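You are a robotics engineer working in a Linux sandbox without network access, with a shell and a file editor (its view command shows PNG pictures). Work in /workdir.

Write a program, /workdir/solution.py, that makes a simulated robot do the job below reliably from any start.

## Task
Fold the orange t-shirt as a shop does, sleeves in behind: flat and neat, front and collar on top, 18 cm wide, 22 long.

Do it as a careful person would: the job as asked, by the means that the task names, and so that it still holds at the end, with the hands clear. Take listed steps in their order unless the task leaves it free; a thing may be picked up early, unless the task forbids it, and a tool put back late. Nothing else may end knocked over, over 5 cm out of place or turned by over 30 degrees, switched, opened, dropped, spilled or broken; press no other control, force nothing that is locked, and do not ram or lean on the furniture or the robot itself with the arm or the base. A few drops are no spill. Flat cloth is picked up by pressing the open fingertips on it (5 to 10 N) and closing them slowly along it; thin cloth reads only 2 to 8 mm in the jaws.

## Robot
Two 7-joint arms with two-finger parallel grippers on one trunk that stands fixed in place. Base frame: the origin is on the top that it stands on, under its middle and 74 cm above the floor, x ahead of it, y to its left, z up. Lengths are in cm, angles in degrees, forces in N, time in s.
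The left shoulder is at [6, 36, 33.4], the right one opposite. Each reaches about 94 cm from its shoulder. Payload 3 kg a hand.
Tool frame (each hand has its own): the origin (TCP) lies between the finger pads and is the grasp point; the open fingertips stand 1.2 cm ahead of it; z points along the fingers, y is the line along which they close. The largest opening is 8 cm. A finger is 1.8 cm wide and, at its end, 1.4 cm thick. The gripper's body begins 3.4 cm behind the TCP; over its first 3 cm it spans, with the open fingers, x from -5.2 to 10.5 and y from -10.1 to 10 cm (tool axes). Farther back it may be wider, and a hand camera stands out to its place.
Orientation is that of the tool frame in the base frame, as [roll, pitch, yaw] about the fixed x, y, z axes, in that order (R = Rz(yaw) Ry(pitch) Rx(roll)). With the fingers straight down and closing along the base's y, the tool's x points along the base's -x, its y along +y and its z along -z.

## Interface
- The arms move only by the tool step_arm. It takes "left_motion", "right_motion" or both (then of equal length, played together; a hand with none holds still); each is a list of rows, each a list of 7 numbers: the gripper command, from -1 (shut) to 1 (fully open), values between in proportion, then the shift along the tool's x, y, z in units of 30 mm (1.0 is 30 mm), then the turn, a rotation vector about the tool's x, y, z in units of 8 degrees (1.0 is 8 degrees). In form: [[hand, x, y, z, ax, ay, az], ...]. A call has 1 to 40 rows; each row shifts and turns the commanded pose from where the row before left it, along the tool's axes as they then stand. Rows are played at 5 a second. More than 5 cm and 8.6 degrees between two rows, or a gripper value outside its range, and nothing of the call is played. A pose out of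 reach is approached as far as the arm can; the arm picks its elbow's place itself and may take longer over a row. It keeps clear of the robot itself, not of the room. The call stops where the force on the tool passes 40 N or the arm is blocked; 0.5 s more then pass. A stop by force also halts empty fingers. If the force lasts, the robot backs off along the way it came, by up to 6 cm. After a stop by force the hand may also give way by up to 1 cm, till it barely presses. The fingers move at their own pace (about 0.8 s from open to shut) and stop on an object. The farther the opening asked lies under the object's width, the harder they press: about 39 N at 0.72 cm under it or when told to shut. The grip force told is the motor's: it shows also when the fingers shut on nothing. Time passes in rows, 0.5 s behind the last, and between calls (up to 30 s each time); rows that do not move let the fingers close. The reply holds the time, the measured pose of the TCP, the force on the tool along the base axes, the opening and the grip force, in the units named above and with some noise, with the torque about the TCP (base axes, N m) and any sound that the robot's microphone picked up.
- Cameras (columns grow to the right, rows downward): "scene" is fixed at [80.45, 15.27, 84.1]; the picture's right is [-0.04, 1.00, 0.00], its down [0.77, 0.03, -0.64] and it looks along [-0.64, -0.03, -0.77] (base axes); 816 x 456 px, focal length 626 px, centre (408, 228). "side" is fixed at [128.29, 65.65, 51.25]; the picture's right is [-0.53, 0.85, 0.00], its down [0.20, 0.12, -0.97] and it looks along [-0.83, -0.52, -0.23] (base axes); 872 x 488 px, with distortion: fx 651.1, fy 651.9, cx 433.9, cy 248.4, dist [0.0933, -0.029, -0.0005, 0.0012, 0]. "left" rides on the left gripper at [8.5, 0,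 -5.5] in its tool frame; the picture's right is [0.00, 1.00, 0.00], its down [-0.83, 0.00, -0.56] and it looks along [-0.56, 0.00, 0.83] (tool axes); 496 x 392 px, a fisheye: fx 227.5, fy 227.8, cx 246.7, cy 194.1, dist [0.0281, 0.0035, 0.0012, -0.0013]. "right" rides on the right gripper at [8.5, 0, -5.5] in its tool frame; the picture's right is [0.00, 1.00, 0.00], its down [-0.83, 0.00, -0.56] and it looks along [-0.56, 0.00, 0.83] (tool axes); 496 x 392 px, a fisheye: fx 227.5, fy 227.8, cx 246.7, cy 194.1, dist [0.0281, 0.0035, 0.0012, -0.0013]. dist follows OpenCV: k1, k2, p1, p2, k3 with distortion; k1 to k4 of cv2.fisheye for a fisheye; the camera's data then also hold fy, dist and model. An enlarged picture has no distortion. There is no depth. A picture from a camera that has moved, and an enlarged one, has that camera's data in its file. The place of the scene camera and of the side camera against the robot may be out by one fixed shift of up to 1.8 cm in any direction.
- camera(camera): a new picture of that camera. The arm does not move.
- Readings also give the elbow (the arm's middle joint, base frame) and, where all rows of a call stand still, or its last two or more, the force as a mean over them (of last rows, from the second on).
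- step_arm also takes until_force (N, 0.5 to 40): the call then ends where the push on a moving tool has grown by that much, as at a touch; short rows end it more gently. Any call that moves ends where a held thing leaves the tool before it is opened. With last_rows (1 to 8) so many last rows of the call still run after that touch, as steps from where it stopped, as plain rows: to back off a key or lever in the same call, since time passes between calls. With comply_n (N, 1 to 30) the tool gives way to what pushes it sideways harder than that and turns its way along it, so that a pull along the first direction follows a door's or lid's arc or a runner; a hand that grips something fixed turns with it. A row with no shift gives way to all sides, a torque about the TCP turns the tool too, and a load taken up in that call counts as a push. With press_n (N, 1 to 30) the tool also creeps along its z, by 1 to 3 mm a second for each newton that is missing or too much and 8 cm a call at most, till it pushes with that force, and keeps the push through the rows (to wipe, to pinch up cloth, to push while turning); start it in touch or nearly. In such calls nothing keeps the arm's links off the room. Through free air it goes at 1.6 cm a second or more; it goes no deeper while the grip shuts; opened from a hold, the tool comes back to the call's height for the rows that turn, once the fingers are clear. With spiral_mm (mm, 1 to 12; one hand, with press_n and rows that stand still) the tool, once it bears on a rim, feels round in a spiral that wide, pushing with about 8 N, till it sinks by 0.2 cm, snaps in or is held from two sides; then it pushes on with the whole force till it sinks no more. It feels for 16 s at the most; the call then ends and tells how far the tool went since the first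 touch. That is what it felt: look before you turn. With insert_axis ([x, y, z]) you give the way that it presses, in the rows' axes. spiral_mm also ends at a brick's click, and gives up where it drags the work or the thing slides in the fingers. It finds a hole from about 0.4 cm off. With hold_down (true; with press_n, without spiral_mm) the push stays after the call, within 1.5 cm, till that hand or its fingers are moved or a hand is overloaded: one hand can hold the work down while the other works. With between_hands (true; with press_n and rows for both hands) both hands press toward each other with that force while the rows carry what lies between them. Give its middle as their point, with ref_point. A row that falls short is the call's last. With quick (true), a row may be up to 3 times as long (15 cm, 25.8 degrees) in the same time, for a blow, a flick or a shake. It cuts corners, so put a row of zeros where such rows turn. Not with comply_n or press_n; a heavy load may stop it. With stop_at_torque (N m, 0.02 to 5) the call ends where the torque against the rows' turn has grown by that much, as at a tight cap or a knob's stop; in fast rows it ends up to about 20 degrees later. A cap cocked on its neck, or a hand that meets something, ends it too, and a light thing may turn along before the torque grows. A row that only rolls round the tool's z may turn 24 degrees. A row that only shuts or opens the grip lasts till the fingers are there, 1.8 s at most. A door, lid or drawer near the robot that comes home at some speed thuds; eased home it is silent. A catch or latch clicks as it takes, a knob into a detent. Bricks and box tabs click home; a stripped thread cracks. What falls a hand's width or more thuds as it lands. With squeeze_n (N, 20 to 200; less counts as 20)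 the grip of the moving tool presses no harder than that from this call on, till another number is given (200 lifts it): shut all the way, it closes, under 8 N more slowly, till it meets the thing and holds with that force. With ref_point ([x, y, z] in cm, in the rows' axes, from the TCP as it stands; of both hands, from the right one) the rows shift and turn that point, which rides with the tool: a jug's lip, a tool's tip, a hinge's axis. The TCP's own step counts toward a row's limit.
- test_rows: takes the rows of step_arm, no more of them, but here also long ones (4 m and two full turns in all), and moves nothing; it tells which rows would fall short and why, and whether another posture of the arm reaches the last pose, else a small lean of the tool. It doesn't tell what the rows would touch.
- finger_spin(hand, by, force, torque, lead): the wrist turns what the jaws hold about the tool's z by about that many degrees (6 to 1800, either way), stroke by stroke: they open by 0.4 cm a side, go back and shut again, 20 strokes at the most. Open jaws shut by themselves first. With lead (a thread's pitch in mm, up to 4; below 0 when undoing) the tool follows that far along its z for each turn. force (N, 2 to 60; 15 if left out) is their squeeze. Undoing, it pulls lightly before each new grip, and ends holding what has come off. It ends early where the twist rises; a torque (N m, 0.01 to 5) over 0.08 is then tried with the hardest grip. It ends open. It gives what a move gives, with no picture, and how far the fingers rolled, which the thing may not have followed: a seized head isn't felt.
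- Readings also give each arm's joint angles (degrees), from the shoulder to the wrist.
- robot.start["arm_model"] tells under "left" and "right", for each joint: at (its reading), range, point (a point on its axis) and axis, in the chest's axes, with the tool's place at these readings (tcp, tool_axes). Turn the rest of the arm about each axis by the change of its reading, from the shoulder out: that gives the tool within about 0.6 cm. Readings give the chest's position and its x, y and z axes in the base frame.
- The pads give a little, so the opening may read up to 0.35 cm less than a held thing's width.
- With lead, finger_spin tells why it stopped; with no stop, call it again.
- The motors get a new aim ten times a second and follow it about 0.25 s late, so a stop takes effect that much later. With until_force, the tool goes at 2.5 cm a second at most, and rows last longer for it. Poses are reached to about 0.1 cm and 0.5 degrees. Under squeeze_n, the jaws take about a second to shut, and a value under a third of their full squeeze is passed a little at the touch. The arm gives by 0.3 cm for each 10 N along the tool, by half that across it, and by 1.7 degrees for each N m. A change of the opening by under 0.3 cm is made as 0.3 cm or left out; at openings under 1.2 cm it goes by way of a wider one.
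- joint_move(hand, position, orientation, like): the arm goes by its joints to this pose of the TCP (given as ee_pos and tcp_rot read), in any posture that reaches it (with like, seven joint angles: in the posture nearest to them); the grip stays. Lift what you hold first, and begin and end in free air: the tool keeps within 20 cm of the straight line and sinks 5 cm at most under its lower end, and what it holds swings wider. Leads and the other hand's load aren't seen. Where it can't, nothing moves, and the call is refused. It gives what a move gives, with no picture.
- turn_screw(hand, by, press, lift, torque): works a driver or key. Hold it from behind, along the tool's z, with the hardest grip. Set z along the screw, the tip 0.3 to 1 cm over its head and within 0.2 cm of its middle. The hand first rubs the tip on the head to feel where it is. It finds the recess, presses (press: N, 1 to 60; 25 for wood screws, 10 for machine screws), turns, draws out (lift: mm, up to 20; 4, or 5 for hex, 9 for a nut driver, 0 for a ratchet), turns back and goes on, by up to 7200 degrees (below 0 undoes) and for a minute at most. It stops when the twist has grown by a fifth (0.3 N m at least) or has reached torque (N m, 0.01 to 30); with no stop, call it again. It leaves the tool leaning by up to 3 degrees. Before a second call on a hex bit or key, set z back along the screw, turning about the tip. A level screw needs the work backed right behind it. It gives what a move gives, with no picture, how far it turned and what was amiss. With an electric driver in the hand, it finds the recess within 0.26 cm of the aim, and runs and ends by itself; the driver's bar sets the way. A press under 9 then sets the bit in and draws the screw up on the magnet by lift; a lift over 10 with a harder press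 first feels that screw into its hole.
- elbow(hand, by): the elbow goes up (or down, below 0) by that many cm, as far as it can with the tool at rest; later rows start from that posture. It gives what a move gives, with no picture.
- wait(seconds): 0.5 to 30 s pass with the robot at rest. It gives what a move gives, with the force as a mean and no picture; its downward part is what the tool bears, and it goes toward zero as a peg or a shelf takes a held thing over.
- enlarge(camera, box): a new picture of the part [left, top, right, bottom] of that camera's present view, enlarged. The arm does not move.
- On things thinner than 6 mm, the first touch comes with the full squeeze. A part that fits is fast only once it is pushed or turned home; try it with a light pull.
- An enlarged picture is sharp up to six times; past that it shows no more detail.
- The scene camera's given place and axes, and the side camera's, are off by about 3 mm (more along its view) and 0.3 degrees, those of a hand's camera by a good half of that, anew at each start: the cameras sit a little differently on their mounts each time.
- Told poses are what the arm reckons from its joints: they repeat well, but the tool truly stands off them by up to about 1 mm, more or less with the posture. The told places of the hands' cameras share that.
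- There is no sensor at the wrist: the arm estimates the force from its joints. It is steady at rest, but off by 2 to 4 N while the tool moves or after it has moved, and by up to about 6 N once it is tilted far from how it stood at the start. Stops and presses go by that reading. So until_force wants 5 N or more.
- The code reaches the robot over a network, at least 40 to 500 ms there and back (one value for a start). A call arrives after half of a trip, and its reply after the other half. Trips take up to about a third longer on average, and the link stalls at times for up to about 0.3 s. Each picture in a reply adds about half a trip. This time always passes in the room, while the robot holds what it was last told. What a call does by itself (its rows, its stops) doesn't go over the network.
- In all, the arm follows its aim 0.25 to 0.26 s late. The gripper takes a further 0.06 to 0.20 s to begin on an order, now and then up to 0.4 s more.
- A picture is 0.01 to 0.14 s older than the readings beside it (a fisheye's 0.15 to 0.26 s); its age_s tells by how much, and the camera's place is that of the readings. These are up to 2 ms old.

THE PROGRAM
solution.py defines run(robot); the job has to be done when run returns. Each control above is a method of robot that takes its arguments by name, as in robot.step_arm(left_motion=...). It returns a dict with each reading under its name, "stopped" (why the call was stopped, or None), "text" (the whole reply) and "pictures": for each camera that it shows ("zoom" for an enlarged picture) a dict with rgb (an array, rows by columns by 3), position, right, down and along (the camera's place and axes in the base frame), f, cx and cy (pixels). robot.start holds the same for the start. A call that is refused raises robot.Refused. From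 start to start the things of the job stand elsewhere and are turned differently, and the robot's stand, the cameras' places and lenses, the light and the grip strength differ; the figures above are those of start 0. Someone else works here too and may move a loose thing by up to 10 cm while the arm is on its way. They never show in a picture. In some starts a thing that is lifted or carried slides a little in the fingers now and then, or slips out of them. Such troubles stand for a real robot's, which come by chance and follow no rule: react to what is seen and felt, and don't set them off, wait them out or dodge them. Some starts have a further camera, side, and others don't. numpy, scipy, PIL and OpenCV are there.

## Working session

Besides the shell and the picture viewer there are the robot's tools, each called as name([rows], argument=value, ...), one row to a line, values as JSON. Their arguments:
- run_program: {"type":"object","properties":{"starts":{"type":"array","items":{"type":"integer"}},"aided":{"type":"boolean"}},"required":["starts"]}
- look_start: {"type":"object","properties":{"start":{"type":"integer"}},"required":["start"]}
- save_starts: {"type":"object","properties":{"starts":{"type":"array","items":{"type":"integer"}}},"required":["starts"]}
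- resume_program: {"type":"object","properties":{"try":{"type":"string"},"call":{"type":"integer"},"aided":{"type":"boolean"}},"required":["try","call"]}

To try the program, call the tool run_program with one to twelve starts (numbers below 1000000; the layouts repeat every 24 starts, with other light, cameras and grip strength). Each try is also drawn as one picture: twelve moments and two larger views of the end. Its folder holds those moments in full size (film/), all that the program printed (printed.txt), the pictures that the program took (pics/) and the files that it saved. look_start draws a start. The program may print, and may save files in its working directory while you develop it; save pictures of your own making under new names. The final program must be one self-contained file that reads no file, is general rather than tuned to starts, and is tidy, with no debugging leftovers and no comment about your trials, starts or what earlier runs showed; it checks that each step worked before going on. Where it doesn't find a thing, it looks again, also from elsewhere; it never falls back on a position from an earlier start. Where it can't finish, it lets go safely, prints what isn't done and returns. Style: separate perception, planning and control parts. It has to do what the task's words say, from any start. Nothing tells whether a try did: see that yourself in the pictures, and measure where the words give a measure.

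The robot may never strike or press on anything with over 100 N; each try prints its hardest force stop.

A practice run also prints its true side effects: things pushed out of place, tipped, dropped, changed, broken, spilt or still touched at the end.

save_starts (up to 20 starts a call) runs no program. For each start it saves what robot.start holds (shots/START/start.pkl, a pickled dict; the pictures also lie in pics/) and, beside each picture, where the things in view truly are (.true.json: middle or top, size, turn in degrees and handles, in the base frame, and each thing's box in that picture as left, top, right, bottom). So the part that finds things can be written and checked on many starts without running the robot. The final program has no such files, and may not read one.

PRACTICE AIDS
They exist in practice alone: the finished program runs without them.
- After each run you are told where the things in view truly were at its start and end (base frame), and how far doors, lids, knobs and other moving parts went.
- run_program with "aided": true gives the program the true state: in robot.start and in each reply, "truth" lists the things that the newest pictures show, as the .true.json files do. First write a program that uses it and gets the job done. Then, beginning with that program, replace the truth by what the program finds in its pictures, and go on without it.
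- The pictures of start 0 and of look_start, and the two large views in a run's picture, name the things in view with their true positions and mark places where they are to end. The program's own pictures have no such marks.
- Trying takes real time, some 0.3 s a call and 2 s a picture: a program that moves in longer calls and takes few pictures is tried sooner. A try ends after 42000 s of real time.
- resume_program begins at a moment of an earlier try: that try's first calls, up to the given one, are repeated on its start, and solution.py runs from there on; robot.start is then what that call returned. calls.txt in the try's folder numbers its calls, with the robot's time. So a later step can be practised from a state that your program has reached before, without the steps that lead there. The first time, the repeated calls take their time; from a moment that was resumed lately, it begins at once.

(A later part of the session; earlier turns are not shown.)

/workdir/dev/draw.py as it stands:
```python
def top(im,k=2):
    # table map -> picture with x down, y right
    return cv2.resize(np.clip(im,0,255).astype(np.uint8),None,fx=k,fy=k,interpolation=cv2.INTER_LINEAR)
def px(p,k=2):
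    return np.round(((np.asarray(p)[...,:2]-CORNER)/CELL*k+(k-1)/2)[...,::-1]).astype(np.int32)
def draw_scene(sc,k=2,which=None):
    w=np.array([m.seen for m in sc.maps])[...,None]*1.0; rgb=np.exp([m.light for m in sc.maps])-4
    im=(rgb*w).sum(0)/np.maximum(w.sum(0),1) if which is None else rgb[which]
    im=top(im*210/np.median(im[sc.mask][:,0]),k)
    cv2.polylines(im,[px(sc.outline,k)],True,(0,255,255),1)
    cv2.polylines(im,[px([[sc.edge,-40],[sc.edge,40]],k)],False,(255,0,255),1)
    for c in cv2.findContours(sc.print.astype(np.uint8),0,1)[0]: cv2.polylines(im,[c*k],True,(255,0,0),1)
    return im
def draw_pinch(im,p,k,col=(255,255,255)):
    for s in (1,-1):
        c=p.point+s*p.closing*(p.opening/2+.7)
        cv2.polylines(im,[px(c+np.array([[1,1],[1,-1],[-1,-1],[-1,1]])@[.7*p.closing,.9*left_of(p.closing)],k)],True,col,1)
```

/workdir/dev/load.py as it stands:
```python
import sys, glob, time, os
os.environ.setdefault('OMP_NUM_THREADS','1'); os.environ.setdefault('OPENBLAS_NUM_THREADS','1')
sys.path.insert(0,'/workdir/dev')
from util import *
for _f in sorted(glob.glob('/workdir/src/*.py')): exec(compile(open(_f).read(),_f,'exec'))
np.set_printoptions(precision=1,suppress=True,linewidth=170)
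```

```bash
cd /workdir && cat src/i_control.py
```

```text
LOOK = {s: np.array([33.0, 15 * SIGN[s], 35.0, -90 * SIGN[s], 0.0, 0.0]) for s in SIDES}
RISE = np.r_[UP, 0, 0, 0]
WIDE_OPEN = 8.0
SHUT = 0.0
FINGER_WIDTH = 1.8
ARM_GIVE = 0.02
RANK_COST = 25.0
RELAXED = 0.96


@dataclass
class Reach:
    """Which hands take which pinches, and how they get there."""
    sides: tuple
    pinches: list
    route: list
    motion: Motion


class Hands:
    """Moves both hands and checks from the readings that they did as told."""

    def __init__(self, robot):
        self.robot = robot
        chest = np.array(robot.start["chest position"])
        self.arms = {s: Arm(s, robot.start["arm_model"][s], chest) for s in SIDES}
        self.planner = MotionPlanner(self.arms)
        self.opening = {s: WIDE_OPEN for s in SIDES}
        self.states = {s: LOOK[s] / 2 for s in SIDES}
        self.holding = ()
        self._read(robot.start)

    def _read(self, reply):
        self.reply = reply
        self.joints = {s: np.radians(reply[s + "_joint angles"]) for s in SIDES}
        for s in SIDES:
            rot = Rot.from_euler("xyz", reply[s + "_tcp_rot"], degrees=True).as_matrix()
            self.states[s] = np.r_[reply[s + "_ee_pos"] + TIP_AHEAD * rot[:, 2], angles_of(rot, self.states[s][3])]

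    def _step(self, paths, **options):
        """One call that takes the hands through the given states, a row for each."""
        motions = {}
        for s, path in paths.items():
            pos, rot = tool_pose(np.vstack([self.states[s], path]))
            moves = np.stack([np.diff(pos, axis=0) / 3, np.degrees(turn_between(rot[:-1], rot[1:])) / 8], 1)
            grip = np.full(len(path), self.opening[s] / 4 - 1)
            motions[s + "_motion"] = np.column_stack([grip, (moves @ rot[:-1]).reshape(-1, 6)]).tolist()
        try:
            reply = self.robot.step_arm(**motions, **options)
        except self.robot.Refused as refusal:
            raise Trouble(f"a move was refused: {refusal}") from refusal
        aims = {**self.states, **{s: np.array(path[-1]) for s, path in paths.items()}}
        self.states = {s: (self.states[s] + aims[s]) / 2 for s in SIDES}
        self._read(reply)
        if reply["stopped"]:
            return reply["stopped"]
        if any(norm(self.states[s][:3] - aims[s][:3]) > 1.5 for s in SIDES):
            return "an arm fell short of its goal"
        self.states = aims
        return None

    def _stay(self, sides, rows=1, **options):
        return self._step({s: np.tile(self.states[s], (rows, 1)) for s in sides}, **options)

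    def _play(self, states, pace=4.5):
        """Pass through the states at `pace` cm a row."""
        corners = np.array([np.vstack([self.states[s], states[s]]) for s in states])
        pos, _ = tool_pose(corners)
        turns = norm(np.diff(corners[..., 3:], axis=1))
        spans = np.maximum(norm(np.diff(pos, axis=1)) / pace, turns / 7.2).max(0)
        rows = np.concatenate([np.linspace(corners[:, i], corners[:, i + 1], int(np.ceil(n + 1e-6)) + 1)[1:]
                               for i, n in enumerate(spans)])
        for part in np.array_split(rows, -(-len(rows) // 40)):
            stopped = self._step(dict(zip(states, np.swapaxes(part, 0, 1))))
            if stopped:
                raise Trouble(stopped)

    def _plan(self, keys, rounds=12):
        """Plan for the hands that have keys; a hand without any gets out of the way."""
        count = len(next(iter(keys.values())))
        aside = {s: [Key(np.array([40, 33 * SIGN[s], 40]), LOOK[s][3], slack=(10, 0, 0))] * count for s in SIDES}
        return self.planner.plan(self.joints, self.states, {**aside, **keys}, rounds)

    def tips(self):
        return np.array([self.states[s][:3] for s in self.holding])

    def _views(self, sides):
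        return [View(self.robot.camera(camera=s)["pictures"][s]) for s in sides]

    def look(self, shift=(0, 0)):
        """Take the empty hands above the table and return what their cameras see."""
        if any(norm(self.states[s] - LOOK[s]) > 2 for s in SIDES):
            self.opening = {s: WIDE_OPEN for s in SIDES}
            halfway = {s: (self.states[s] + LOOK[s]) / 2 for s in SIDES}
            motion = self._plan({s: [Key(h[:3] + [3, 0, 3], h[3], h[4:], (8, 40, 25)),
                                     Key(LOOK[s][:3], LOOK[s][3], slack=(0, 0, 0))] for s, h in halfway.items()})
            raised = {s: [np.r_[at(state, max(state[2], 18)), state[3:]]] for s, state in self.states.items()}
            with contextlib.suppress(Trouble):
                self._play(motion.states if motion.breach < 1.5 else raised)
            self._settle_postures()
        if any(shift):
            self._play({s: [LOOK[s] + np.r_[shift, 0, 0, 0, 0]] for s in SIDES})
        return self._views(SIDES)

    def _settle_postures(self):
        """Take an arm to its looking pose by its joints, if it is not there with its elbow on top."""
        for s in SIDES + SIDES[:1]:
            if abs(self.joints[s][2]) > np.radians(10) or norm(self.states[s][:3] - LOOK[s][:3]) > 2:
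                pos, rot = tool_pose(LOOK[s])
                q = np.radians([[40, -25, 0, 135, 0, 65, -50]])
                for _ in range(30):
                    q = self.arms[s].follow(q * (np.arange(7) != 2), pos[None], rot[None])
                euler = Rot.from_matrix(rot).as_euler("xyz", degrees=True)
                with contextlib.suppress(self.robot.Refused):
                    self._read(self.robot.joint_move(hand=s, position=pos.tolist(), orientation=euler.tolist(),
                                                     like=np.degrees(q[0]).tolist()))
                    self.states[s][3] = LOOK[s][3] + wrap(self.states[s][3] - LOOK[s][3])

    @staticmethod
    def _carry_keys(headings, tips, vias):
        """Keys for hands that hold cloth at `tips`; two hands turn with the line between them."""
        lines = np.unwrap([bearing(t[0] - t[-1]) for t in [tips] + [v.tips for v in vias]], period=360)
        return {s: [Key(v.tips[i], headings[s] + line - lines[0], v.lean) for v, line in zip(vias, lines[1:])]
                for i, s in enumerate(headings)}

    def _approach(self, side, pinch, flip):
        middle = bearing(pinch.point - self.arms[side].base) - 45 * SIGN[side]
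        heading = middle + wrap(bearing(pinch.closing) + 90 + flip - middle)
        tip, now = at(pinch.point, CLOTH_LEVEL), self.states[side]
        return [Key((tip + now[:3]) / 2 + 4 * UP, (heading + now[3]) / 2, slack=(8, 60, 30)),
                Key(tip, heading, pinch.lean, (0, 10, 20), level=True, back=8),
                Key(tip, tied=True, back=1.3)]

    def _approaches(self, side, spot):
        """The easiest ways for one hand to take one of a spot's pinches."""
        found = []
        for pinch, flip in itertools.product(spot, (0, 180)):
            keys = self._approach(side, pinch, flip)
            motion = self._plan({side: keys}, rounds=5)
            if motion.breach < 1.3:
                found.append((motion.cost + pinch.cost, pinch, keys))
        return [way[1:] for way in sorted(found, key=lambda way: way[0])[:4]]

    def reach(self, spots, routes):
        """The best safe way to pinch the spots, one hand for each, and carry them along a route; or None.

        `routes` gives the routes, best first, for the pinches in the order left hand, right hand.
        """
        if len(spots) == 1:
            shares = [((s,), spots) for s in SIDES]
        else:
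            shares = [(SIDES, (a, b)) for a, b in (spots, spots[::-1]) if unit(a[0].point - b[0].point)[1] > -0.6]
        choices = []
        for sides, ordered in shares:
            found = []
            for ways in itertools.product(*map(self._approaches, sides, ordered)):
                pinches, keys = zip(*ways)
                if routes(pinches):
                    motion = self._plan(dict(zip(sides, keys)), rounds=7)
                    found += [(motion.cost + sum(p.cost for p in pinches), sides, pinches, keys)] * bool(motion.breach < 1.2)
            choices += sorted(found, key=lambda c: c[0])[:6]
        best, least = None, np.inf
        for base_cost, sides, pinches, keys in sorted(choices, key=lambda c: c[0]):
            for rank, route in enumerate(routes(pinches)):
                if base_cost + RANK_COST * rank > least:
                    break
                onward = self._carry_keys({s: k[1].heading for s, k in zip(sides, keys)}, [p.point for p in pinches], route)
                motion = self._plan({s: k + onward[s] for s, k in zip(sides, keys)})
                cost = motion.cost + RANK_COST * rank + sum(p.cost for p in pinches)
                if motion.safe and cost < least:
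                    best, least = Reach(sides, pinches, route, motion), cost
        return best

    def hover(self, reach):
        """Take the open fingers above their spots and return what their cameras see there."""
        self.opening.update({s: p.opening for s, p in zip(reach.sides, reach.pinches)})
        self._play({s: states[:2] for s, states in reach.motion.states.items()})
        return self._views(reach.sides)

    def press(self, reach):
        """Lower the fingertips step by step till they bear on the cloth."""
        self.holding = reach.sides
        states = np.array([reach.motion.states[s][2] for s in self.holding])
        lean = np.radians(norm(states[:, 4:]))
        to_lowest_edge = unit(states[:, 4:]) * (FINGER_WIDTH / 2 * np.cos(lean) * np.minimum(lean / 0.2, 1))[:, None]
        states[:, :2] = [p.point for p in reach.pinches] - to_lowest_edge
        floor = FINGER_WIDTH / 2 * np.sin(lean) + 0.05
        states[:, 2] = floor + [p.thickness for p in reach.pinches]
        idle = self._pushes()
        self._play({s: [reach.motion.states[s][2] + p.thickness * RISE, state]
                    for s, p, state in zip(self.holding, reach.pinches, states)}, pace=2.4)
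        for _ in range(6):
            pushes = self._pushes() - idle
            change = np.select([pushes < 4.0, pushes < 6.5, pushes > 15], [-0.45, -0.12, (pushes - 10) * ARM_GIVE])
            heights = np.maximum(states[:, 2] + change, floor)
            if np.abs(heights - states[:, 2]).max() < 0.05:
                return
            states[:, 2] = heights
            self._play({s: [state] for s, state in zip(self.holding, states)})

    def close(self):
        """Close the fingers along the cloth and lift it a little; close higher where it pushes back too hard."""
        self.opening.update({s: SHUT for s in self.holding})
        for rise in (0.0, 0.25, 0.25):
            if not self._step({s: self.states[s] + np.outer([rise, rise, 0.9], RISE) for s in self.holding}):
                return self._check_hold()
        raise Trouble("the fingers do not close")

    def _pushes(self):
        return np.array([self.reply[s + "_wrist_force"][2] for s in self.holding])

    def _check_hold(self):
        if any(self.reply[s + "_grip_width"] < 0.1 for s in self.holding):
            raise Lost("there is no cloth between the fingers")

    def way(self, routes):
        """The first route along which the hands can safely take what they hold, with its motion."""
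        tried = []
        for route in routes:
            motion = self._plan(self._carry_keys({s: self.states[s][3] for s in self.holding}, self.tips(), route))
            tried.append((route, motion))
            if motion.safe:
                break
        route, motion = min(tried, key=lambda way: way[1].breach)
        if motion.breach > 1.4:
            raise Trouble("there is no safe way on")
        return route, motion

    def carry(self, motion, part=slice(None), pace=4.5):
        self._play({s: states[part] for s, states in motion.states.items()}, pace)
        self._check_hold()

    def raise_elbows(self):
        for s in SIDES:
            if abs(np.sin(self.joints[s][1]) * np.sin(self.joints[s][2])) > 0.2:
                with contextlib.suppress(self.robot.Refused):
                    self._read(self.robot.elbow(hand=s, by=10))

    def stretch(self, limit):
        """Draw the hands apart. Returns the width at which the cloth is just taut, or None if that is past the limit."""
        left, right = self.tips()
        steps = np.arange(0.5, max(1.0, (limit - norm(left - right)) / 2 + 0.25), 0.5)[:40, None]
        apart = steps * np.r_[unit(left - right), 0, 0, 0]
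        taut = self._step({s: self.states[s] + SIGN[s] * apart for s in SIDES}, until_force=6)
        self._check_hold()
        return RELAXED * float(norm(np.subtract(*self.tips()))) if taut else None

    def release(self, opening, away=(0.0, 0.0)):
        """Let go and draw the fingers out of the cloth."""
        sides, self.holding = self.holding, ()
        self.opening.update({s: opening for s in sides})
        self._stay(sides)
        keys = {s: [Key(self.states[s][:3] + at(away, 0), tied=True),
                    Key(self.states[s][:3] + at(away, 3), self.states[s][3], self.states[s][4:], (1.5, 10, 15), back=4)]
                for s in sides}
        motion = self._plan(keys, rounds=5)
        if motion.breach > 1.4:
            motion = self._plan({s: [Key(self.states[s][:3], tied=True, back=6)] for s in sides}, rounds=3)
        self._play(motion.states, pace=3.5)

    def put_down(self, edge):
        """After a failed step: lower whatever is held onto the middle of the table, and let go."""
        if self.holding and self.tips()[:, 2].max() > 20:
            tips, middle = self.tips(), np.array([min(edge - 17, 30), 0, 6])
            lowered = [middle[None]] if len(tips) == 1 else [pair(middle, twist, 25) for twist in (0, 60, -60)]
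            lowered.insert(0, tips - tips.mean(0) + middle)
            with contextlib.suppress(Trouble):
                self.carry(self.way([[Via(low + 22 * UP), Via(low)] for low in lowered])[1])
        if self.holding:
            with contextlib.suppress(Trouble):
                self.release(4.0)
```

```bash
cd /workdir && cat src/j_job.py dev/x3.py dev/logged.py
```

```text
MOST_STEPS = 16
JUTS = 3.0
TOLERANCE = 2.0


class Job:
    """Spreads the shirt out face down, folds its sides in and its collar half over, and looks after each step."""

    def __init__(self, robot):
        self.hands = Hands(robot)
        self.scene, self.edge = None, FARTHEST
        self.up, self.doubted = None, np.zeros(2)
        self.steps = self.misses = 0

    def look(self, level=CLOTH_LEVEL):
        for shift in ((0, 0), (0, 0), (4, 14), (4, -14)):
            with contextlib.suppress(Trouble):
                self.scene = Scene(self.hands.look(shift), level, self.edge)
                self.edge = self.scene.edge
                return
        raise GiveUp("the shirt is not to be seen on the table")

    def step(self, spots, routes, carry=None):
        """Pinch the spots, carry them and let go. Returns the route, False if it failed, None if there is no way."""
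        reach = self.hands.reach(spots, routes) if all(spots) else None
        if not reach:
            return None
        self.steps += 1
        if self.steps > MOST_STEPS:
            raise GiveUp("it took too many steps")
        try:
            self._check_unmoved(self.hands.hover(reach), reach.pinches)
            self.hands.press(reach)
            self.hands.close()
            route = (carry or self._turn_over)(reach)
        except Trouble as trouble:
            print(f"step {self.steps} failed: {trouble}")
            self.misses += isinstance(trouble, Lost)
            self.hands.put_down(self.edge)
            return False
        self.misses = 0
        return route

    def _check_unmoved(self, views, pinches):
        """Compare close views with the scene, unless a second look from above has already settled that doubt."""
        if norm(self.scene.centre - self.doubted) > 0.5 and not all(map(self.scene.agrees, views, (p.point for p in pinches))):
            self.doubted = self.scene.centre
            raise Trouble("the shirt seems to have been moved")

    def _turn_over(self, reach):
        self.hands.carry(reach.motion, slice(3, None), pace=2.8)
        self.hands.release(3.0, 2.5 * last_way(reach.route))
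        return reach.route

    def _hang_and_lay(self, corners, reach):
        hands, self.up = self.hands, None
        hands.carry(reach.motion, slice(3, 6))
        width = hands.stretch(WIDEST_ALONG_Y)
        if width:
            routes = [route for route, _ in lays_along_y(corners, reach.pinches, width, self.edge)]
            routes.sort(key=lambda route: norm(route[0].tips - hands.tips()).sum())
            routes = routes[:3] + lays_along_x(width, self.edge)[1:]
        else:
            hands.carry(hands.way([[Via(pair(HOLD, 0, WIDEST_ALONG_Y - 2))]])[1])
            routes = lays_along_x(hands.stretch(54) or 50, self.edge)
        hands.raise_elbows()
        route, motion = hands.way(routes)
        hands.carry(motion, pace=3.5)
        hands.release(3.5, (3.0 if corners.face_up else 0.0) * last_way(route))
        return route

    def hang_once(self):
        """Hang the shirt by two corners and lay it down again. Returns its pose if it then lies spread out."""
        for corners in corner_choices(self.scene, self.up, self.misses):
            def routes(pinches):
                width = np.clip(span(pinches), 27, WIDEST_ALONG_Y)
                return [hoist(pinches, route[0].tips.mean(0), twist) + route
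                        for route, twist in lays_along_y(corners, pinches, width, self.edge)]

            route = self.step(corners.spots, routes, lambda reach: self._hang_and_lay(corners, reach))
            if route is not None:
                break
        else:
            raise GiveUp("no two corners of the shirt are within reach")
        self.look()
        if not route:
            return None
        shirt = find_shirt(self.scene, -last_way(route))
        spread = shirt.misfit < 2.0 and shirt.gaps(self.scene)[0] < 9
        self.up = shirt.up if spread else last_way(route)
        return shirt if spread else None

    def spread_out(self):
        """Lay the shirt flat on its face; with each fair lay that falls short, a little less will do."""
        leeway = 1.0
        while True:
            shirt = self.hang_once()
            if shirt and not self.scene.face_up:
                if shirt.misfit < 1.4 * leeway and (shirt.gaps(self.scene) < leeway * np.array([6.0, 3.5, 2.2])).all():
                    return shirt
                leeway += 0.2

    def fold_side(self, shirt, side):
        """Fold in whatever juts out past the crease on one side."""
        for _ in range(4):
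            tips = [tip for tip, past in shirt.jutting(self.scene, side) if past > JUTS]
            if not tips:
                return shirt
            for taken in [tips] + [[tip] for tip in tips[::-1]] * (len(tips) > 1):
                if self.step(*side_fold(self.scene, shirt, side, taken, self.misses)) is not None:
                    break
            else:
                raise Trouble("a side of the shirt is out of reach")
            self.look()
            shirt = follow_shirt(self.scene, shirt, side)
        raise Trouble("a side of the shirt does not stay folded")

    def fold_across(self, shirt):
        """Fold the collar half over, and return the width and the length of the result."""
        for _ in range(3):
            if self.step(*cross_fold(self.scene, shirt, self.misses)) is None:
                raise Trouble("the collar is out of reach")
            self.look(level=1.2)
            size = packet_size(self.scene, shirt.up)
            if size[1] < 35:
                return size
            shirt = follow_shirt(self.scene, shirt, INNER)
        raise Trouble("the collar half does not stay folded")

    def fold(self):
        shirt = self.spread_out()
        for side in (OUTER, INNER):
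            shirt = self.fold_side(shirt, side)
        self.up = None
        size = self.fold_across(shirt)
        if not self.scene.face_up or np.abs(size - [WIDTH, LENGTH]).max() > TOLERANCE or self.scene.area < 0.82 * size.prod():
            raise Trouble(f"the folded shirt, {size[0]:.1f} cm wide and {size[1]:.1f} cm long, is not neat")
        return size


def run(robot):
    job = Job(robot)
    try:
        job.look()
        while True:
            try:
                width, length = job.fold()
                print(f"The shirt is folded, front on top: {width:.1f} cm wide, {length:.1f} cm long.")
                return
            except Trouble as trouble:
                print(f"Starting over: {trouble}.")
    except GiveUp as reason:
        print(f"The shirt is not folded as asked: {reason}.")

# opening, settle, cross hands
VAR = {3: '2.8 none 1', 4: '2.4 jerk 1', 5: '2.8 wait 2', 6: '2.2 none 2', 8: '3.0 jerk 1', 10: '2.4 wait 1', 12: '2.8 jerk 2', 0: '2.8 none 1',
       1: '2.4 none 1', 2: '2.8 jerk 2', 11: '2.2 wait 1', 17: '2.8 none 2'}
LIMIT = 9600
def cross_two(scene, shirt, misses):
    like = Pinch(shirt.up, FOLD_OPENING, 0.4)
    spots = [spot_at(scene, shirt.place([u, 42.5]), like, {0: 8, 30: 4, -30: 4, 55: 0, -55: 0}, misses) for u in (8, -8)]
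    return spots, cross_one(scene, shirt, misses)[1]
cross_one = cross_fold
class DevHands(Hands):
    def reach(self, spots, routes):
        t = time.time(); r = Hands.reach(self, spots, routes)
        log('reach', [s[0].point for s in spots], f'{time.time()-t:.0f}s', r and (r.sides, round(r.motion.cost), round(float(r.motion.breach), 2), [(p.point, round(bearing(p.closing)), round(p.cost), p.opening) for p in r.pinches], [r.motion.states[s][[1, -1]].ravel() for s in r.sides]))
        return r
    def stretch(self, limit):
        w = Hands.stretch(self, limit); log('WIDTH', w)
        if w and JOB.steps > 1:
            mid = self.tips().mean(0); st = {s: np.r_[mid + RELAXED * (self.states[s][:3] - mid), self.states[s][3:]] for s in SIDES}
            if V[1] == 'wait': self._step({s: np.tile(st[s], (4, 1)) for s in SIDES})
            if V[1] == 'jerk': self._step({s: st[s] + np.outer([0, 10, 10, 0, 0, 10, 10, 0], RISE) for s in SIDES}, quick=True)
            self.robot.camera(camera='scene')
        return w
    def release(self, *a):
        if JOB.kind == 'fold': self.robot.camera(camera='scene')
        Hands.release(self, *a)
class DevJob(Job):
    def look(self, level=CLOTH_LEVEL):
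        Job.look(self, level); sc = self.scene
        self.hands.robot.enlarge(camera='left', box=[106, 0, 386, 280]); log('LOOK area', sc.area, 'edge', sc.edge, 'star', sc.print.sum() / 16)
    def step(self, spots, routes, carry=None):
        self.kind = 'hang' if carry else 'fold'; log('STEP', self.kind, self.steps + 1)
        return Job.step(self, spots, routes, carry)
    def _hang_and_lay(self, corners, reach):
        log('NOTE corners', corners.points.ravel(), corners.up, corners.face_up); return Job._hang_and_lay(self, corners, reach)
    def hang_once(self):
        sh = Job.hang_once(self); log('NOTE laid', sh, sh and sh.gaps(self.scene)); return sh
    def fold_side(self, shirt, side):
        sh = Job.fold_side(self, shirt, side); log('NOTE side', side, sh, [round(float(p), 1) for k in (-1, 1) for _, p in sh.jutting(self.scene, k)]); return sh
    def fold_across(self, shirt):
        global cross_fold
        cross_fold = cross_two if V[2] == '2' and all(cross_two(self.scene, shirt, 0)[0]) and self.hands.reach(*cross_two(self.scene, shirt, 0)) else cross_one
        size = Job.fold_across(self, shirt); log('NOTE final', size, self.scene.area / size.prod(), self.scene.face_up)
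        self.hands.robot.enlarge(camera='right', box=[106, 0, 386, 280]); return size
    def spread_out(self):
        if self.steps and time.time() - T0 > 4500: raise Guard()
        return Job.spread_out(self)
def make_job(robot):
    global JOB
    JOB = DevJob(robot); JOB.hands.__class__ = DevHands; return JOB
def run(robot):
    global V, HEM_OPENING, FOLD_OPENING, print
    V = VAR.get(layout(robot), VAR[3]).split(); HEM_OPENING = FOLD_OPENING = float(V[0]); log('VARIANT', layout(robot), V)
    print = lambda *a: log('TROUBLE', *a)
    try:
        job = make_job(Logged(robot, LIMIT)); job.look()
        while True:
            try: return log('NOTE done', job.fold())
            except Trouble as e: log('TROUBLE over', e)
    except Guard: log('GUARD')
    except Exception: log(traceback.format_exc())


import time, json, traceback
T0 = time.time()
np.set_printoptions(precision=1, suppress=True, linewidth=200)
def log(*a):
    with open('log.txt', 'a') as f: f.write(' '.join(map(str, a)) + '\n')
class Guard(BaseException): pass
class Logged:
    def __init__(self, robot, limit):
        self.r, self.start, self.Refused, self.limit, self.n = robot, robot.start, robot.Refused, limit, 0
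        self.truth = None
    def __getattr__(self, name):
        def call(**kw):
            t = time.time()
            if t - T0 > self.limit: raise Guard()
            out = getattr(self.r, name)(**kw); self.n += 1
            self.truth = ([x for x in out.get('truth', []) if 'shirt' in x['name']] + [self.truth])[0]
            opts = {k: (len(v) if k.endswith('motion') else v) for k, v in kw.items() if k not in ('like', 'position', 'orientation')}
            log(f"  #{self.n} {name} {opts} t={out.get('clock')} real={time.time()-t:.0f} T={time.time()-T0:.0f} stop={out.get('stopped')}")
            for s in ('left', 'right'):
                if s + '_motion' in kw or kw.get('hand') == s:
                    log(f"      {s[0]} p={out[s+'_ee_pos']} F={out[s+'_wrist_force']} w={out[s+'_grip_width']} q={np.round(out[s+'_joint angles']).astype(int).tolist()}")
            if 'press_n' in kw and self.n < 25: log('      text', out['text'][:400].replace('\n', ' | '))
            if name == 'camera' and kw['camera'] == 'right': log('TRUTH', self.n, json.dumps(self.truth))
            return out
        return call
LAYOUT_X = [52.58,52.87,54.61,50.75,49.51,59.2,53.34,55.14,50.96,55.7,58.53,43.11,53.6,56.77,48.34,46.42,47.0,54.75,47.51,53.88,47.93,51.52,36.03,48.7]
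LAYOUT_R = [53.56,43.28,49.44,68.23,66.09,68.26,48.2,44.55,55.2,56.25,48.04,48.31,52.6,55.38,59.44,54.04,51.48,58.08,61.04,56.4,57.45,64.87,48.0,50.73]
def layout(robot):
    return int(np.argmin(np.abs(np.array(LAYOUT_X) - robot.start['left_ee_pos'][0]) + np.abs(np.array(LAYOUT_R) - robot.start['right_ee_pos'][0])))
```

```bash
cd /workdir && cat dev/zoom.py dev/story.py dev/brief.py dev/looks.py && ls runs/011_start41 runs/011_start41/pics | head -60
```

```text
exec(open('/workdir/dev/load.py').read())
# zoom.py cols px run:index ... : the enlarged pictures, laid out on the table
cols,n=int(sys.argv[1]),int(sys.argv[2]); ims=[]
g=np.dstack([*np.meshgrid(np.linspace(2,56,n),np.linspace(-28,28,int(n*56/54)),indexing='ij')]); g=np.dstack([g,0*g[...,0]+.5])
for a in sys.argv[3:]:
    r,k=a.split(':'); Z=sorted(glob.glob(f'/workdir/runs/{r}/pics/*zoom.png'))
    for i in eval(f'list(range(len(Z)))[{k.replace("~",":")}]' if '~' in k else f'[{k}]'):
        im=View(pic(Z[i])).sample(g)[0].astype(float); im=np.clip(im*225/np.percentile(im[...,0],97),0,255).astype(np.uint8); cv2.putText(im,f'{r}:{i}',(4,16),0,.55,(255,255,255),1); ims.append(im)
tile(ims,cols,'/workdir/tmp/s.jpg')
import sys,re,glob
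# the steps of each try, one line each
for run in sorted(sum((glob.glob('/workdir/runs/'+a) for a in sys.argv[1:]),[])):
    out=''; n=T=0; w={}; closing=False
    for l in open(run+'/log.txt'):
        l=l.rstrip(); c=re.sub(r'array|np.float64|frozenset|[()]','',l); c=re.sub(r'(\d\.\d)\d+',r'\1',c); c=re.sub(r'\[ +','[',re.sub(' +',' ',c))
        if m:=re.match(r"  #(\d+) .* T=(\d+) stop=(.*)",l):
            n,T=m[1],m[2]
            if closing==1: closing=2
        elif m:=re.match(r"      (\w) p=.* w=(\S+)",l):
            if float(m[2])<1.5 and closing<2: out+=f' {m[1]}{m[2]}'; closing=1
        elif l.startswith('VARIANT'): out+=c[7:]
        elif l.startswith('STEP'): out+=f'\n #{n} T{T} {c[5:]}'; closing=0
        elif l.startswith('reach') and l.endswith('None'): out+=' NOWAY'
        elif l.startswith('NOTE corners'): out+=' tips' if 'None' in l else ' HEM'+'^'*('True' in l)
        elif l.startswith('WIDTH'): out+=' w='+c[6:]
        elif l.startswith('NOTE laid'): out+='' if 'None' in l else ' ->'+c[c.index('misfit')+7:]
        elif l.startswith('NOTE side'): out+=' ->side'+c[9:12]+' '+c[c.index('misfit')+7:]
        elif re.match(r'NOTE|TROU|GUARD|\w*Error|GiveUp',l): out+=' !'+re.sub(r'TROUBLE (step \d+ failed: )?|NOTE ','',c)[:60]
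    print('==',run[14:],out,'T',T)
import sys,re
# one line per call: number, rows, options, sim time, real time, widths, z, Fz
for run in sys.argv[1].split(','):
    lo,hi=(int(sys.argv[2]),int(sys.argv[3])) if len(sys.argv)>2 else (0,999)
    n=0; last=0; out=''
    for l in open(f'/workdir/runs/{run}/log.txt'):
        m=re.match(r"  #(\d+) (\w+) (\{.*\}) t=(\S+) real=(\d+) T=(\d+) stop=(.*)",l)
        if m:
            n=int(m[1]); o=eval(m[3])
            if m[4]=='None': continue
            rows=o.pop('left_motion',0); rows=o.pop('right_motion',rows); t=float(m[4])
            if lo<=n<=hi: out+=f"\n#{n} {'' if m[2]=='step_arm' else m[2]} r{rows} {o or ''} dt={t-last:.1f} real={m[5]} {'' if m[7]=='None' else m[7][8:90]}"
            last=t
        elif not lo<=n<=hi: continue
        elif (m:=re.match(r"      (\w) p=(\[.*?\]) F=(\[.*?\]) w=(\S+)",l)):
            p=eval(m[2]); out+=f" | {m[1]} {p[0]:.0f},{p[1]:.0f},{p[2]:.2f} Fz={eval(m[3])[2]} w={m[4]}"
        elif re.match('STEP|TROU|WIDTH|GUARD|NOTE|Trace',l): out+='\n'+l.strip()[:150]
    print('==',run,out)
exec(open('/workdir/dev/load.py').read()); exec(open('/workdir/dev/draw.py').read())
import re
def looks(run):
    """(left pic, right pic, truth, step before) of every look from above in a run"""
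    L=sorted(glob.glob(f'{run}/pics/*_left.png'))[1:]; R=sorted(glob.glob(f'{run}/pics/*_right.png'))[1:]
    T=[]; step=''
    for l in open(f'{run}/log.txt'):
        if l.startswith('STEP'): step=l.split()[1]
        if l.startswith('TROUBLE'): step+='!'
        if l.startswith('TRUTH'): T.append((json.loads(l.split(' ',2)[2]),step,int(l.split()[1])))
    out=[]
    for a,b,(t,st,n) in zip(L,R,T):
        if abs(json.load(open(a[:-4]+'.json'))['position'][2]-41.7)<1: out.append((a,b,t,st,n))
    return out
def mark(im,t,k=2):
    if t:
        for p,n in zip(t['own_corners']+[t['neck']],'12ABN'): cv2.circle(im,px(p,k),3,(255,255,255),-1); cv2.putText(im,n,px(p,k)+[4,-4],0,.6,(0,0,255),2)
if __name__=='__main__':
    ims=[]; cols=int(sys.argv[1]); first=int(sys.argv[2])
    for run in sys.argv[3:]:
        row=[]
        for a,b,t,st,n in looks('/workdir/runs/'+run)[first:first+cols]:
            try: sc=Scene([View(pic(a)),View(pic(b))]); im=draw_scene(sc)
            except Trouble: im=np.zeros((592,768,3),np.uint8)
            mark(im,t); im=im[90:520,110:660].copy(); cv2.putText(im,f'{run} #{n} {st}',(4,22),0,.75,(255,255,0),2); row.append(im)
        ims+=row+[np.zeros((430,550,3),np.uint8)]*(cols-len(row))
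    tile(ims,cols,'/workdir/tmp/s.jpg',min(430,int(1650/cols*430/550)))
runs/011_start41:
calls.txt
film
film.png
log.txt
pics
printed.txt
solution.py

runs/011_start41/pics:
000_left.json
000_left.png
000_right.json
000_right.png
000_scene.json
000_scene.png
000_side.json
000_side.png
002_left.json
002_left.png
003_right.json
003_right.png
004_zoom.json
004_zoom.png
007_left.json
007_left.png
008_right.json
008_right.png
024_left.json
024_left.png
025_right.json
025_right.png
026_zoom.json
026_zoom.png
029_left.json
029_left.png
030_right.json
030_right.png
039_scene.json
039_scene.png
048_left.json
048_left.png
049_right.json
049_right.png
050_zoom.json
050_zoom.png
053_left.json
053_left.png
054_right.json
054_right.png
064_scene.json
064_scene.png
071_left.json
071_left.png
072_right.json
072_right.png
073_zoom.json
073_zoom.png
076_left.json
076_left.png
```

View /workdir/start0/pics/000_scene.png

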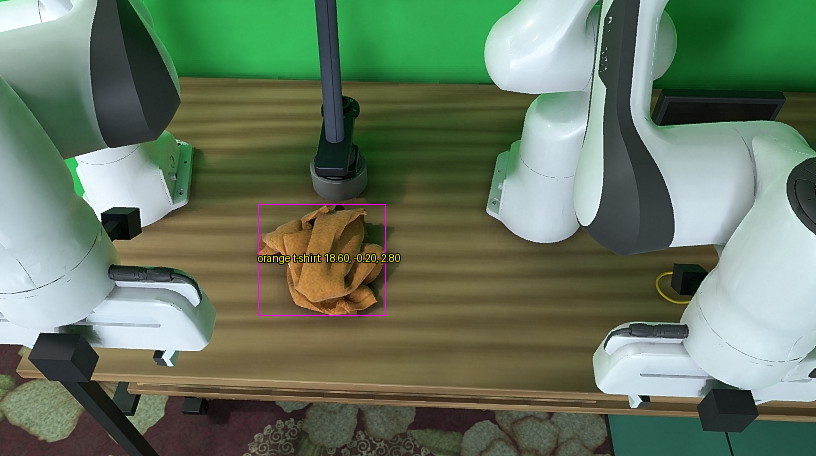

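```bash
cd /workdir && python3 dev/story.py '011_*' | cut -c1-170 | head -150; python3 dev/zoom.py 4 380 011_start41:0~8
```

```text
== 011_start24  12 ['2.8', 'jerk', '2']
 #5 T22 hang 1 l0.44 r0.65 tips !an arm fell short of its goal
 #20 T1879 hang 2 !the shirt seems to have been moved
 #27 T1972 hang 3 l0.42 r0.21 tips w=27.5
 #48 T3119 hang 4 l0.23 r0.21 HEM^ w=None w=40.8 ->1.2 [0. 1. 0.5]
 #69 T3826 hang 5 l0.75 r0.47 HEM^ w=None w=42.0 ->1.5 [6.1 3.6 0.5]
 #92 T4259 hang 6 l0.39 r0.29 tips w=None w=35.1 ->1.6 [0. 4.7 0.3]
 #113 T4932 hang 7 l0.31 r0.36 HEM^ w=None w=38.3 ->1.5 [0. 0.4 1. ]
 #135 T5636 hang 8 l0.31 r0.31 HEM^ w=None w=41.2 ->1.0 [0. 0. 1.1]
 #156 T6262 hang 9 l0.42 r0.39 tips w=30.1 ->0.8 [7.8 1.3 1.2]
 #176 T6815 hang 10 l0.39 r0.31 HEM^ w=29.1
 #195 T7337 hang 11 l0.18 r0.23 HEM w=30.6 ->0.8 [4.6 0.1 1.3]
 #213 T7752 fold 12 l0.31 r0.26 ->side 1  0.6 [5.1, 11.0, -0.9, -0.1]
 #230 T8052 fold 13 l0.31 r0.0 !there is no cloth between the fingers
 #244 T8213 fold 14 NOWAY
 #244 T8213 fold 14 l0.26 T 8478
== 011_start25  7 ['2.8', 'none', '1']
 #4 T18 hang 1 l0.52 r0.36 tips w=26.3
 #23 T1965 hang 2 l0.0 r0.65 !there is no cloth between the fingers
 #35 T2364 hang 3 l0.34 r0.3 HEM w=32.1
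 #52 T3442 hang 4 l0.29 r0.39 tips w=29.1
 #71 T3939 hang 5 l0.48 r0.36 tips w=28.3
 #90 T4412 hang 6 l0.24 r0.39 tips w=28.4
 #110 T4924 hang 7 l0.4 r0.36 tips w=28.5 ->0.8 [4. 0.5 0.8]
 #126 T5429 fold 8 l0.25 r0.35 ->side 1  0.7 [7.0, 8.8, 0.4, -0.5]
 #143 T5921 fold 9 l0.29 r0.2 ->side -1 0.7 [0.9, 0.4, 0.4, 1.8]
 #158 T6207 fold 10 l0.0 !there is no cloth between the fingers
 #170 T6340 fold 11 l0.25 !final [21.1 23.5] 0.7 True !over the folded shirt, 21.1 cm wide and 23.5 cm long, is not !GUARD T 6599
== 011_start26  6 ['2.2', 'none', '2']
 #4 T18 hang 1 l0.47 r0.0 !there is no cloth between the fingers
 #16 T912 hang 2 NOWAY
 #16 T912 hang 2 l0.32 r0.4 tips w=29.1
 #36 T2107 hang 3 l0.22 r0.32 HEM w=None w=33.2
 #56 T2947 hang 4 l0.36 r0.25 HEM w=None w=33.7
 #76 T3725 hang 5 !stopped in row 1 right hand: the force on the tool passed it
 #90 T3850 hang 6 l0.36 r0.36 tips w=None w=33.1 ->1.6 [0. 3.1 2.4]
 #110 T4314 hang 7 l0.4 r0.4 tips w=27.1
 #129 T4867 hang 8 l0.54 r0.4 tips w=28.2
 #147 T5480 hang 9 l0.32 r0.58 tips w=27.2
 #164 T5979 hang 10 l0.18 r0.0 !there is no cloth between the fingers
 #175 T6215 hang 11 l0.25 r0.22 HEM^ w=None w=34.5 ->1.7 [0. 7.4 1.3]
 #197 T6681 hang 12 l0.0 r0.0 !there is no cloth between the fingers
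 #211 T6885 hang 13 l0.22 r0.29 HEM w=None w=34.6
 #232 T7246 hang 14 l0.0 r0.29 !there is no cloth between the fingers
 #245 T7488 hang 15 l0.43 r0.43 tips !there is no cloth between the fingers
 #260 T7849 hang 16 !the shirt seems to have been moved
 #267 T7906 hang 17 T 7906
== 011_start27  15 ['2.8', 'none', '1']
 #4 T15 hang 1 l0.0 r0.56 !there is no cloth between the fingers
 #16 T1216 hang 2 NOWAY
 #16 T1216 hang 2 NOWAY
 #16 T1216 hang 2 l0.67 r0.45 tips w=24.4
 #33 T2574 hang 3 l0.39 r0.22 tips w=None w=35.1 ->1.4 [0. 0.4 2. ]
 #52 T3692 hang 4 l0.25 r0.0 !there is no cloth between the fingers
 #65 T4008 hang 5 l0.36 r0.28 HEM^ w=31.9
 #84 T4575 hang 6 l0.42 r0.31 HEM^ w=None w=34.4 ->0.9 [0. 1.2 1.7]
 #105 T5184 hang 7 l0.22 r0.28 HEM^ w=None !there is no cloth between the fingers
 #124 T5825 hang 8 l0.5 r0.73 tips w=28.9
 #142 T6526 hang 9 l0.76 r0.5 tips w=None w=37.6 ->0.6 [0. 0. 0.3]
 #162 T7365 fold 10 NOWAY
 #162 T7365 fold 10 r0.42
 #176 T7682 fold 11 NOWAY
 #176 T7682 fold 11 l0.5 ->side 1  2.5 [2.9, 2.9, 0.4, 1.2] ->side -1 2.5 [2.9, 2.9, 0.4, 1.2]
 #189 T8011 fold 12 NOWAY !over the collar is out of reach !GUARD T 8011
== 011_start28  16 ['2.8', 'none', '1']
 #4 T19 hang 1 l0.28 r0.47 tips !there is no cloth between the fingers
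 #22 T2107 hang 2 NOWAY
 #22 T2107 hang 2 !stopped in row 12 right hand: the force on the tool passed i
 #27 T2154 hang 3 NOWAY
 #27 T2154 hang 3 NOWAY
 #27 T2154 hang 3 NOWAY
 #27 T2154 hang 3 NOWAY
 #27 T2154 hang 3 NOWAY T 2154
== 011_start29  21 ['2.8', 'none', '1']
 #5 T23 hang 1 l0.26 r0.65 tips w=25.9
 #26 T1996 hang 2 l0.29 r0.31 HEM w=28.1 ->1.4 [6.3 6. 0.7]
 #43 T2531 hang 3 l0.36 r0.19 tips w=None w=35.5 ->1.3 [0. 0.1 1.4]
 #64 T3621 fold 4 l0.24 r0.22
 #81 T3893 fold 5 NOWAY
 #81 T3893 fold 5 l0.22
 #95 T4138 fold 6 NOWAY
 #95 T4138 fold 6 r0.22
 #109 T4449 fold 7 r0.36 !over a side of the shirt does not stay folded !GUARD T 4894
== 011_start30  17 ['2.8', 'none', '2']
 #4 T18 hang 1 l0.35 r0.78 tips !there is no cloth between the fingers T 2026
== 011_start32  15 ['2.8', 'none', '1']
 #4 T18 hang 1 l0.28 r0.59 tips w=30.3
 #23 T1798 hang 2 l0.62 r0.45 tips w=29.9
 #41 T2543 hang 3 l0.34 r0.28 HEM w=27.8 ->0.6 [4.2 0.2 0.8]
 #60 T3551 fold 4 l0.31 r0.42 ->side 1  0.7 [6.0, 6.5, -1.3, 0.7]
 #77 T3828 fold 5 l0.34 r0.25 ->side -1 0.8 [-2.4, 2.7, -1.4, 0.6]
 #91 T4156 fold 6 l0.22 !final [20.7 20.6] 0.7 False !over the folded shirt, 20.7 cm wide and 20.6 cm long, is not
 #106 T4384 hang 7 l0.7 r0.53 tips !there is no cloth between the fingers
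 #123 T5056 hang 8 l0.76 r0.36 tips w=None w=41.5 ->1.3 [0. 0. 0.7]
 #146 T6234 fold 9 l0.36 ->side 1  1.1 [11.1, 6.4, -14.5, 0.9]
 #159 T6471 fold 10 l0.31 r0.28 ->side -1 0.5 [0.0, -0.1, -10.6, -2.0]
 #176 T6835 fold 11 NOWAY !over the collar is out of reach !GUARD T 6835
== 011_start34  8 ['3.0', 'jerk', '1']
 #4 T18 hang 1 l0.24 r0.24 tips w=26.9
 #22 T1616 hang 2 l0.33 r0.33 HEM w=26.9 ->1.5 [6.7 6.1 0.7]
 #40 T2421 hang 3 l0.39 r0.39 HEM w=29.5 ->1.0 [5.8 2.7 0.8]
 #60 T3452 fold 4 l0.39 r0.27 ->side 1  0.7 [6.3, 10.2, -1.3, 0.5]
 #75 T3789 fold 5 l0.45 r0.18 ->side -1 0.4 [0.4, -1.1, 0.0, -1.4]
 #92 T4224 fold 6 r0.21 !final [20.5 21. ] 0.7 True !over the folded shirt, 20.5 cm wide and 21.0 cm long, is not
 #107 T4449 hang 7 !the shirt seems to have been moved
 #115 T4556 hang 8 l0.42 r0.75 tips w=None w=45.7 ->0.9 [0. 0.8 1.7]
 #136 T5493 hang 9 l0.0 r0.45 !there is no cloth between the fingers
 #149 T5877 hang 10 l0.27 r0.48 HEM^ w=None w=44.3 ->0.9 [0. 1. 2.1]
 #171 T6719 hang 11 l0.33 r0.72 tips w=None w=32.4
 #191 T7235 hang 12 l0.27 r0.24 tips w=None w=36.9 ->1.7 [0. 0.3 0.6]
 #214 T7780 hang 13 l0.39 r0.42 HEM w=None w=34.4 ->1.6 [0. 2.5 1.6]
 #234 T8330 fold 14 NOWAY
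 #234 T8330 fold 14 l0.36
 #249 T8583 fold 15 l0.39
 #264 T8811 fold 16 r0.42
 #278 T8999 fold 17 T 8999
== 011_start35  8 ['3.0', 'jerk', '1']
 #4 T21 hang 1 l0.59 r0.14 tips w=29.3
 #22 T2474 hang 2 l0.31 r0.31 HEM^ w=25.4
 #42 T3355 hang 3 l0.38 r0.32 tips w=None w=33.8 ->1.7 [0. 7.2 0.9]
 #63 T4057 hang 4 l0.25 r0.4 HEM^ w=None w=36.6 ->1.8 [0. 3.6 0.6]
 #82 T4808 hang 5 l0.31 r0.47 tips w=None w=35.4 ->1.9 [0. 4.5 0.6]
 #103 T5433 hang 6 l0.32 r0.31 tips w=31.2
 #120 T5958 hang 7 l0.32 r0.52 tips w=29.9
 #139 T6496 hang 8 l0.43 r0.38 tips w=28.8 !there is no safe way on
 #156 T6971 hang 9 l0.61 r0.18 tips w=28.6
 #176 T7592 hang 10 l0.65 r0.4 tips w=None w=41.2
 #196 T8286 hang 11 l0.29 r0.31 HEM w=None w=36.4 ->1.8 [0. 8. 1.3]
 #217 T8730 hang 12 !the shirt seems to have been moved
 #224 T8768 hang 13 l0.34 r0.43 HEM w=None w=34.1 ->1.9 [0. 5.6 2.3]
 #245 T9288 hang 14 l0.34 r0.4 HEM^ w=None !an arm fell short of its goal
 #263 T9575 hang 15 !GUARD T 9618
== 011_start36  17 ['2.8', 'none', '2']
 #4 T21 hang 1 l0.42 r0.36 tips !there is no cloth between the fingers
 #23 T1984 hang 2 l0.27 r0.36 tips w=31.2
 #43 T3017 hang 3 l0.34 r0.25 tips w=28.1 ->1.3 [7.4 2.1 1.1]
 #59 T3642 hang 4 l0.23 r0.17 HEM w=None w=33.1 ->1.6 [0. 1.4 1.5]
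 #79 T4133 hang 5 l0.36 r0.44 HEM^ w=30.5
 #97 T4739 hang 6 l0.36 r0.65 tips w=27.1
 #116 T5325 hang 7 l0.44 r0.4 tips w=27.1
 #134 T5904 hang 8 l0.48 r0.63 tips w=29.6
 #152 T6567 hang 9 l0.21 r0.21 HEM w=None w=35.5 ->1.6 [0. 1.6 0.1]
 #171 T7361 fold 10 r0.34 ->side 1  1.0 [8.6, 9.4, -3.3, 0.5]
 #185 T7579 fold 11 l0.21 r0.27
 #200 T7968 fold 12 r0.19 ->side -1 1.1 [2.5, 2.8, -2.3, 1.4]
 #214 T8194 fold 13 l0.32 r0.44 !final [24.9 15.7] 0.6 True !over the folded shirt, 24.9 cm wide and 15.7 cm long, is not !GUARD T 8573
== 011_start41  2 ['2.8', 'jerk', '2']
 #4 T19 hang 1 l0.42 r0.27 tips w=28.1
 #21 T1933 hang 2 l0.29 r0.29 HEM^ w=26.2 ->1.8 [5.9 5.8 1.7]
 #40 T2468 hang 3 l0.34 r0.26 HEM w=28.0 ->0.9 [3.2 3.9 0.6]
```

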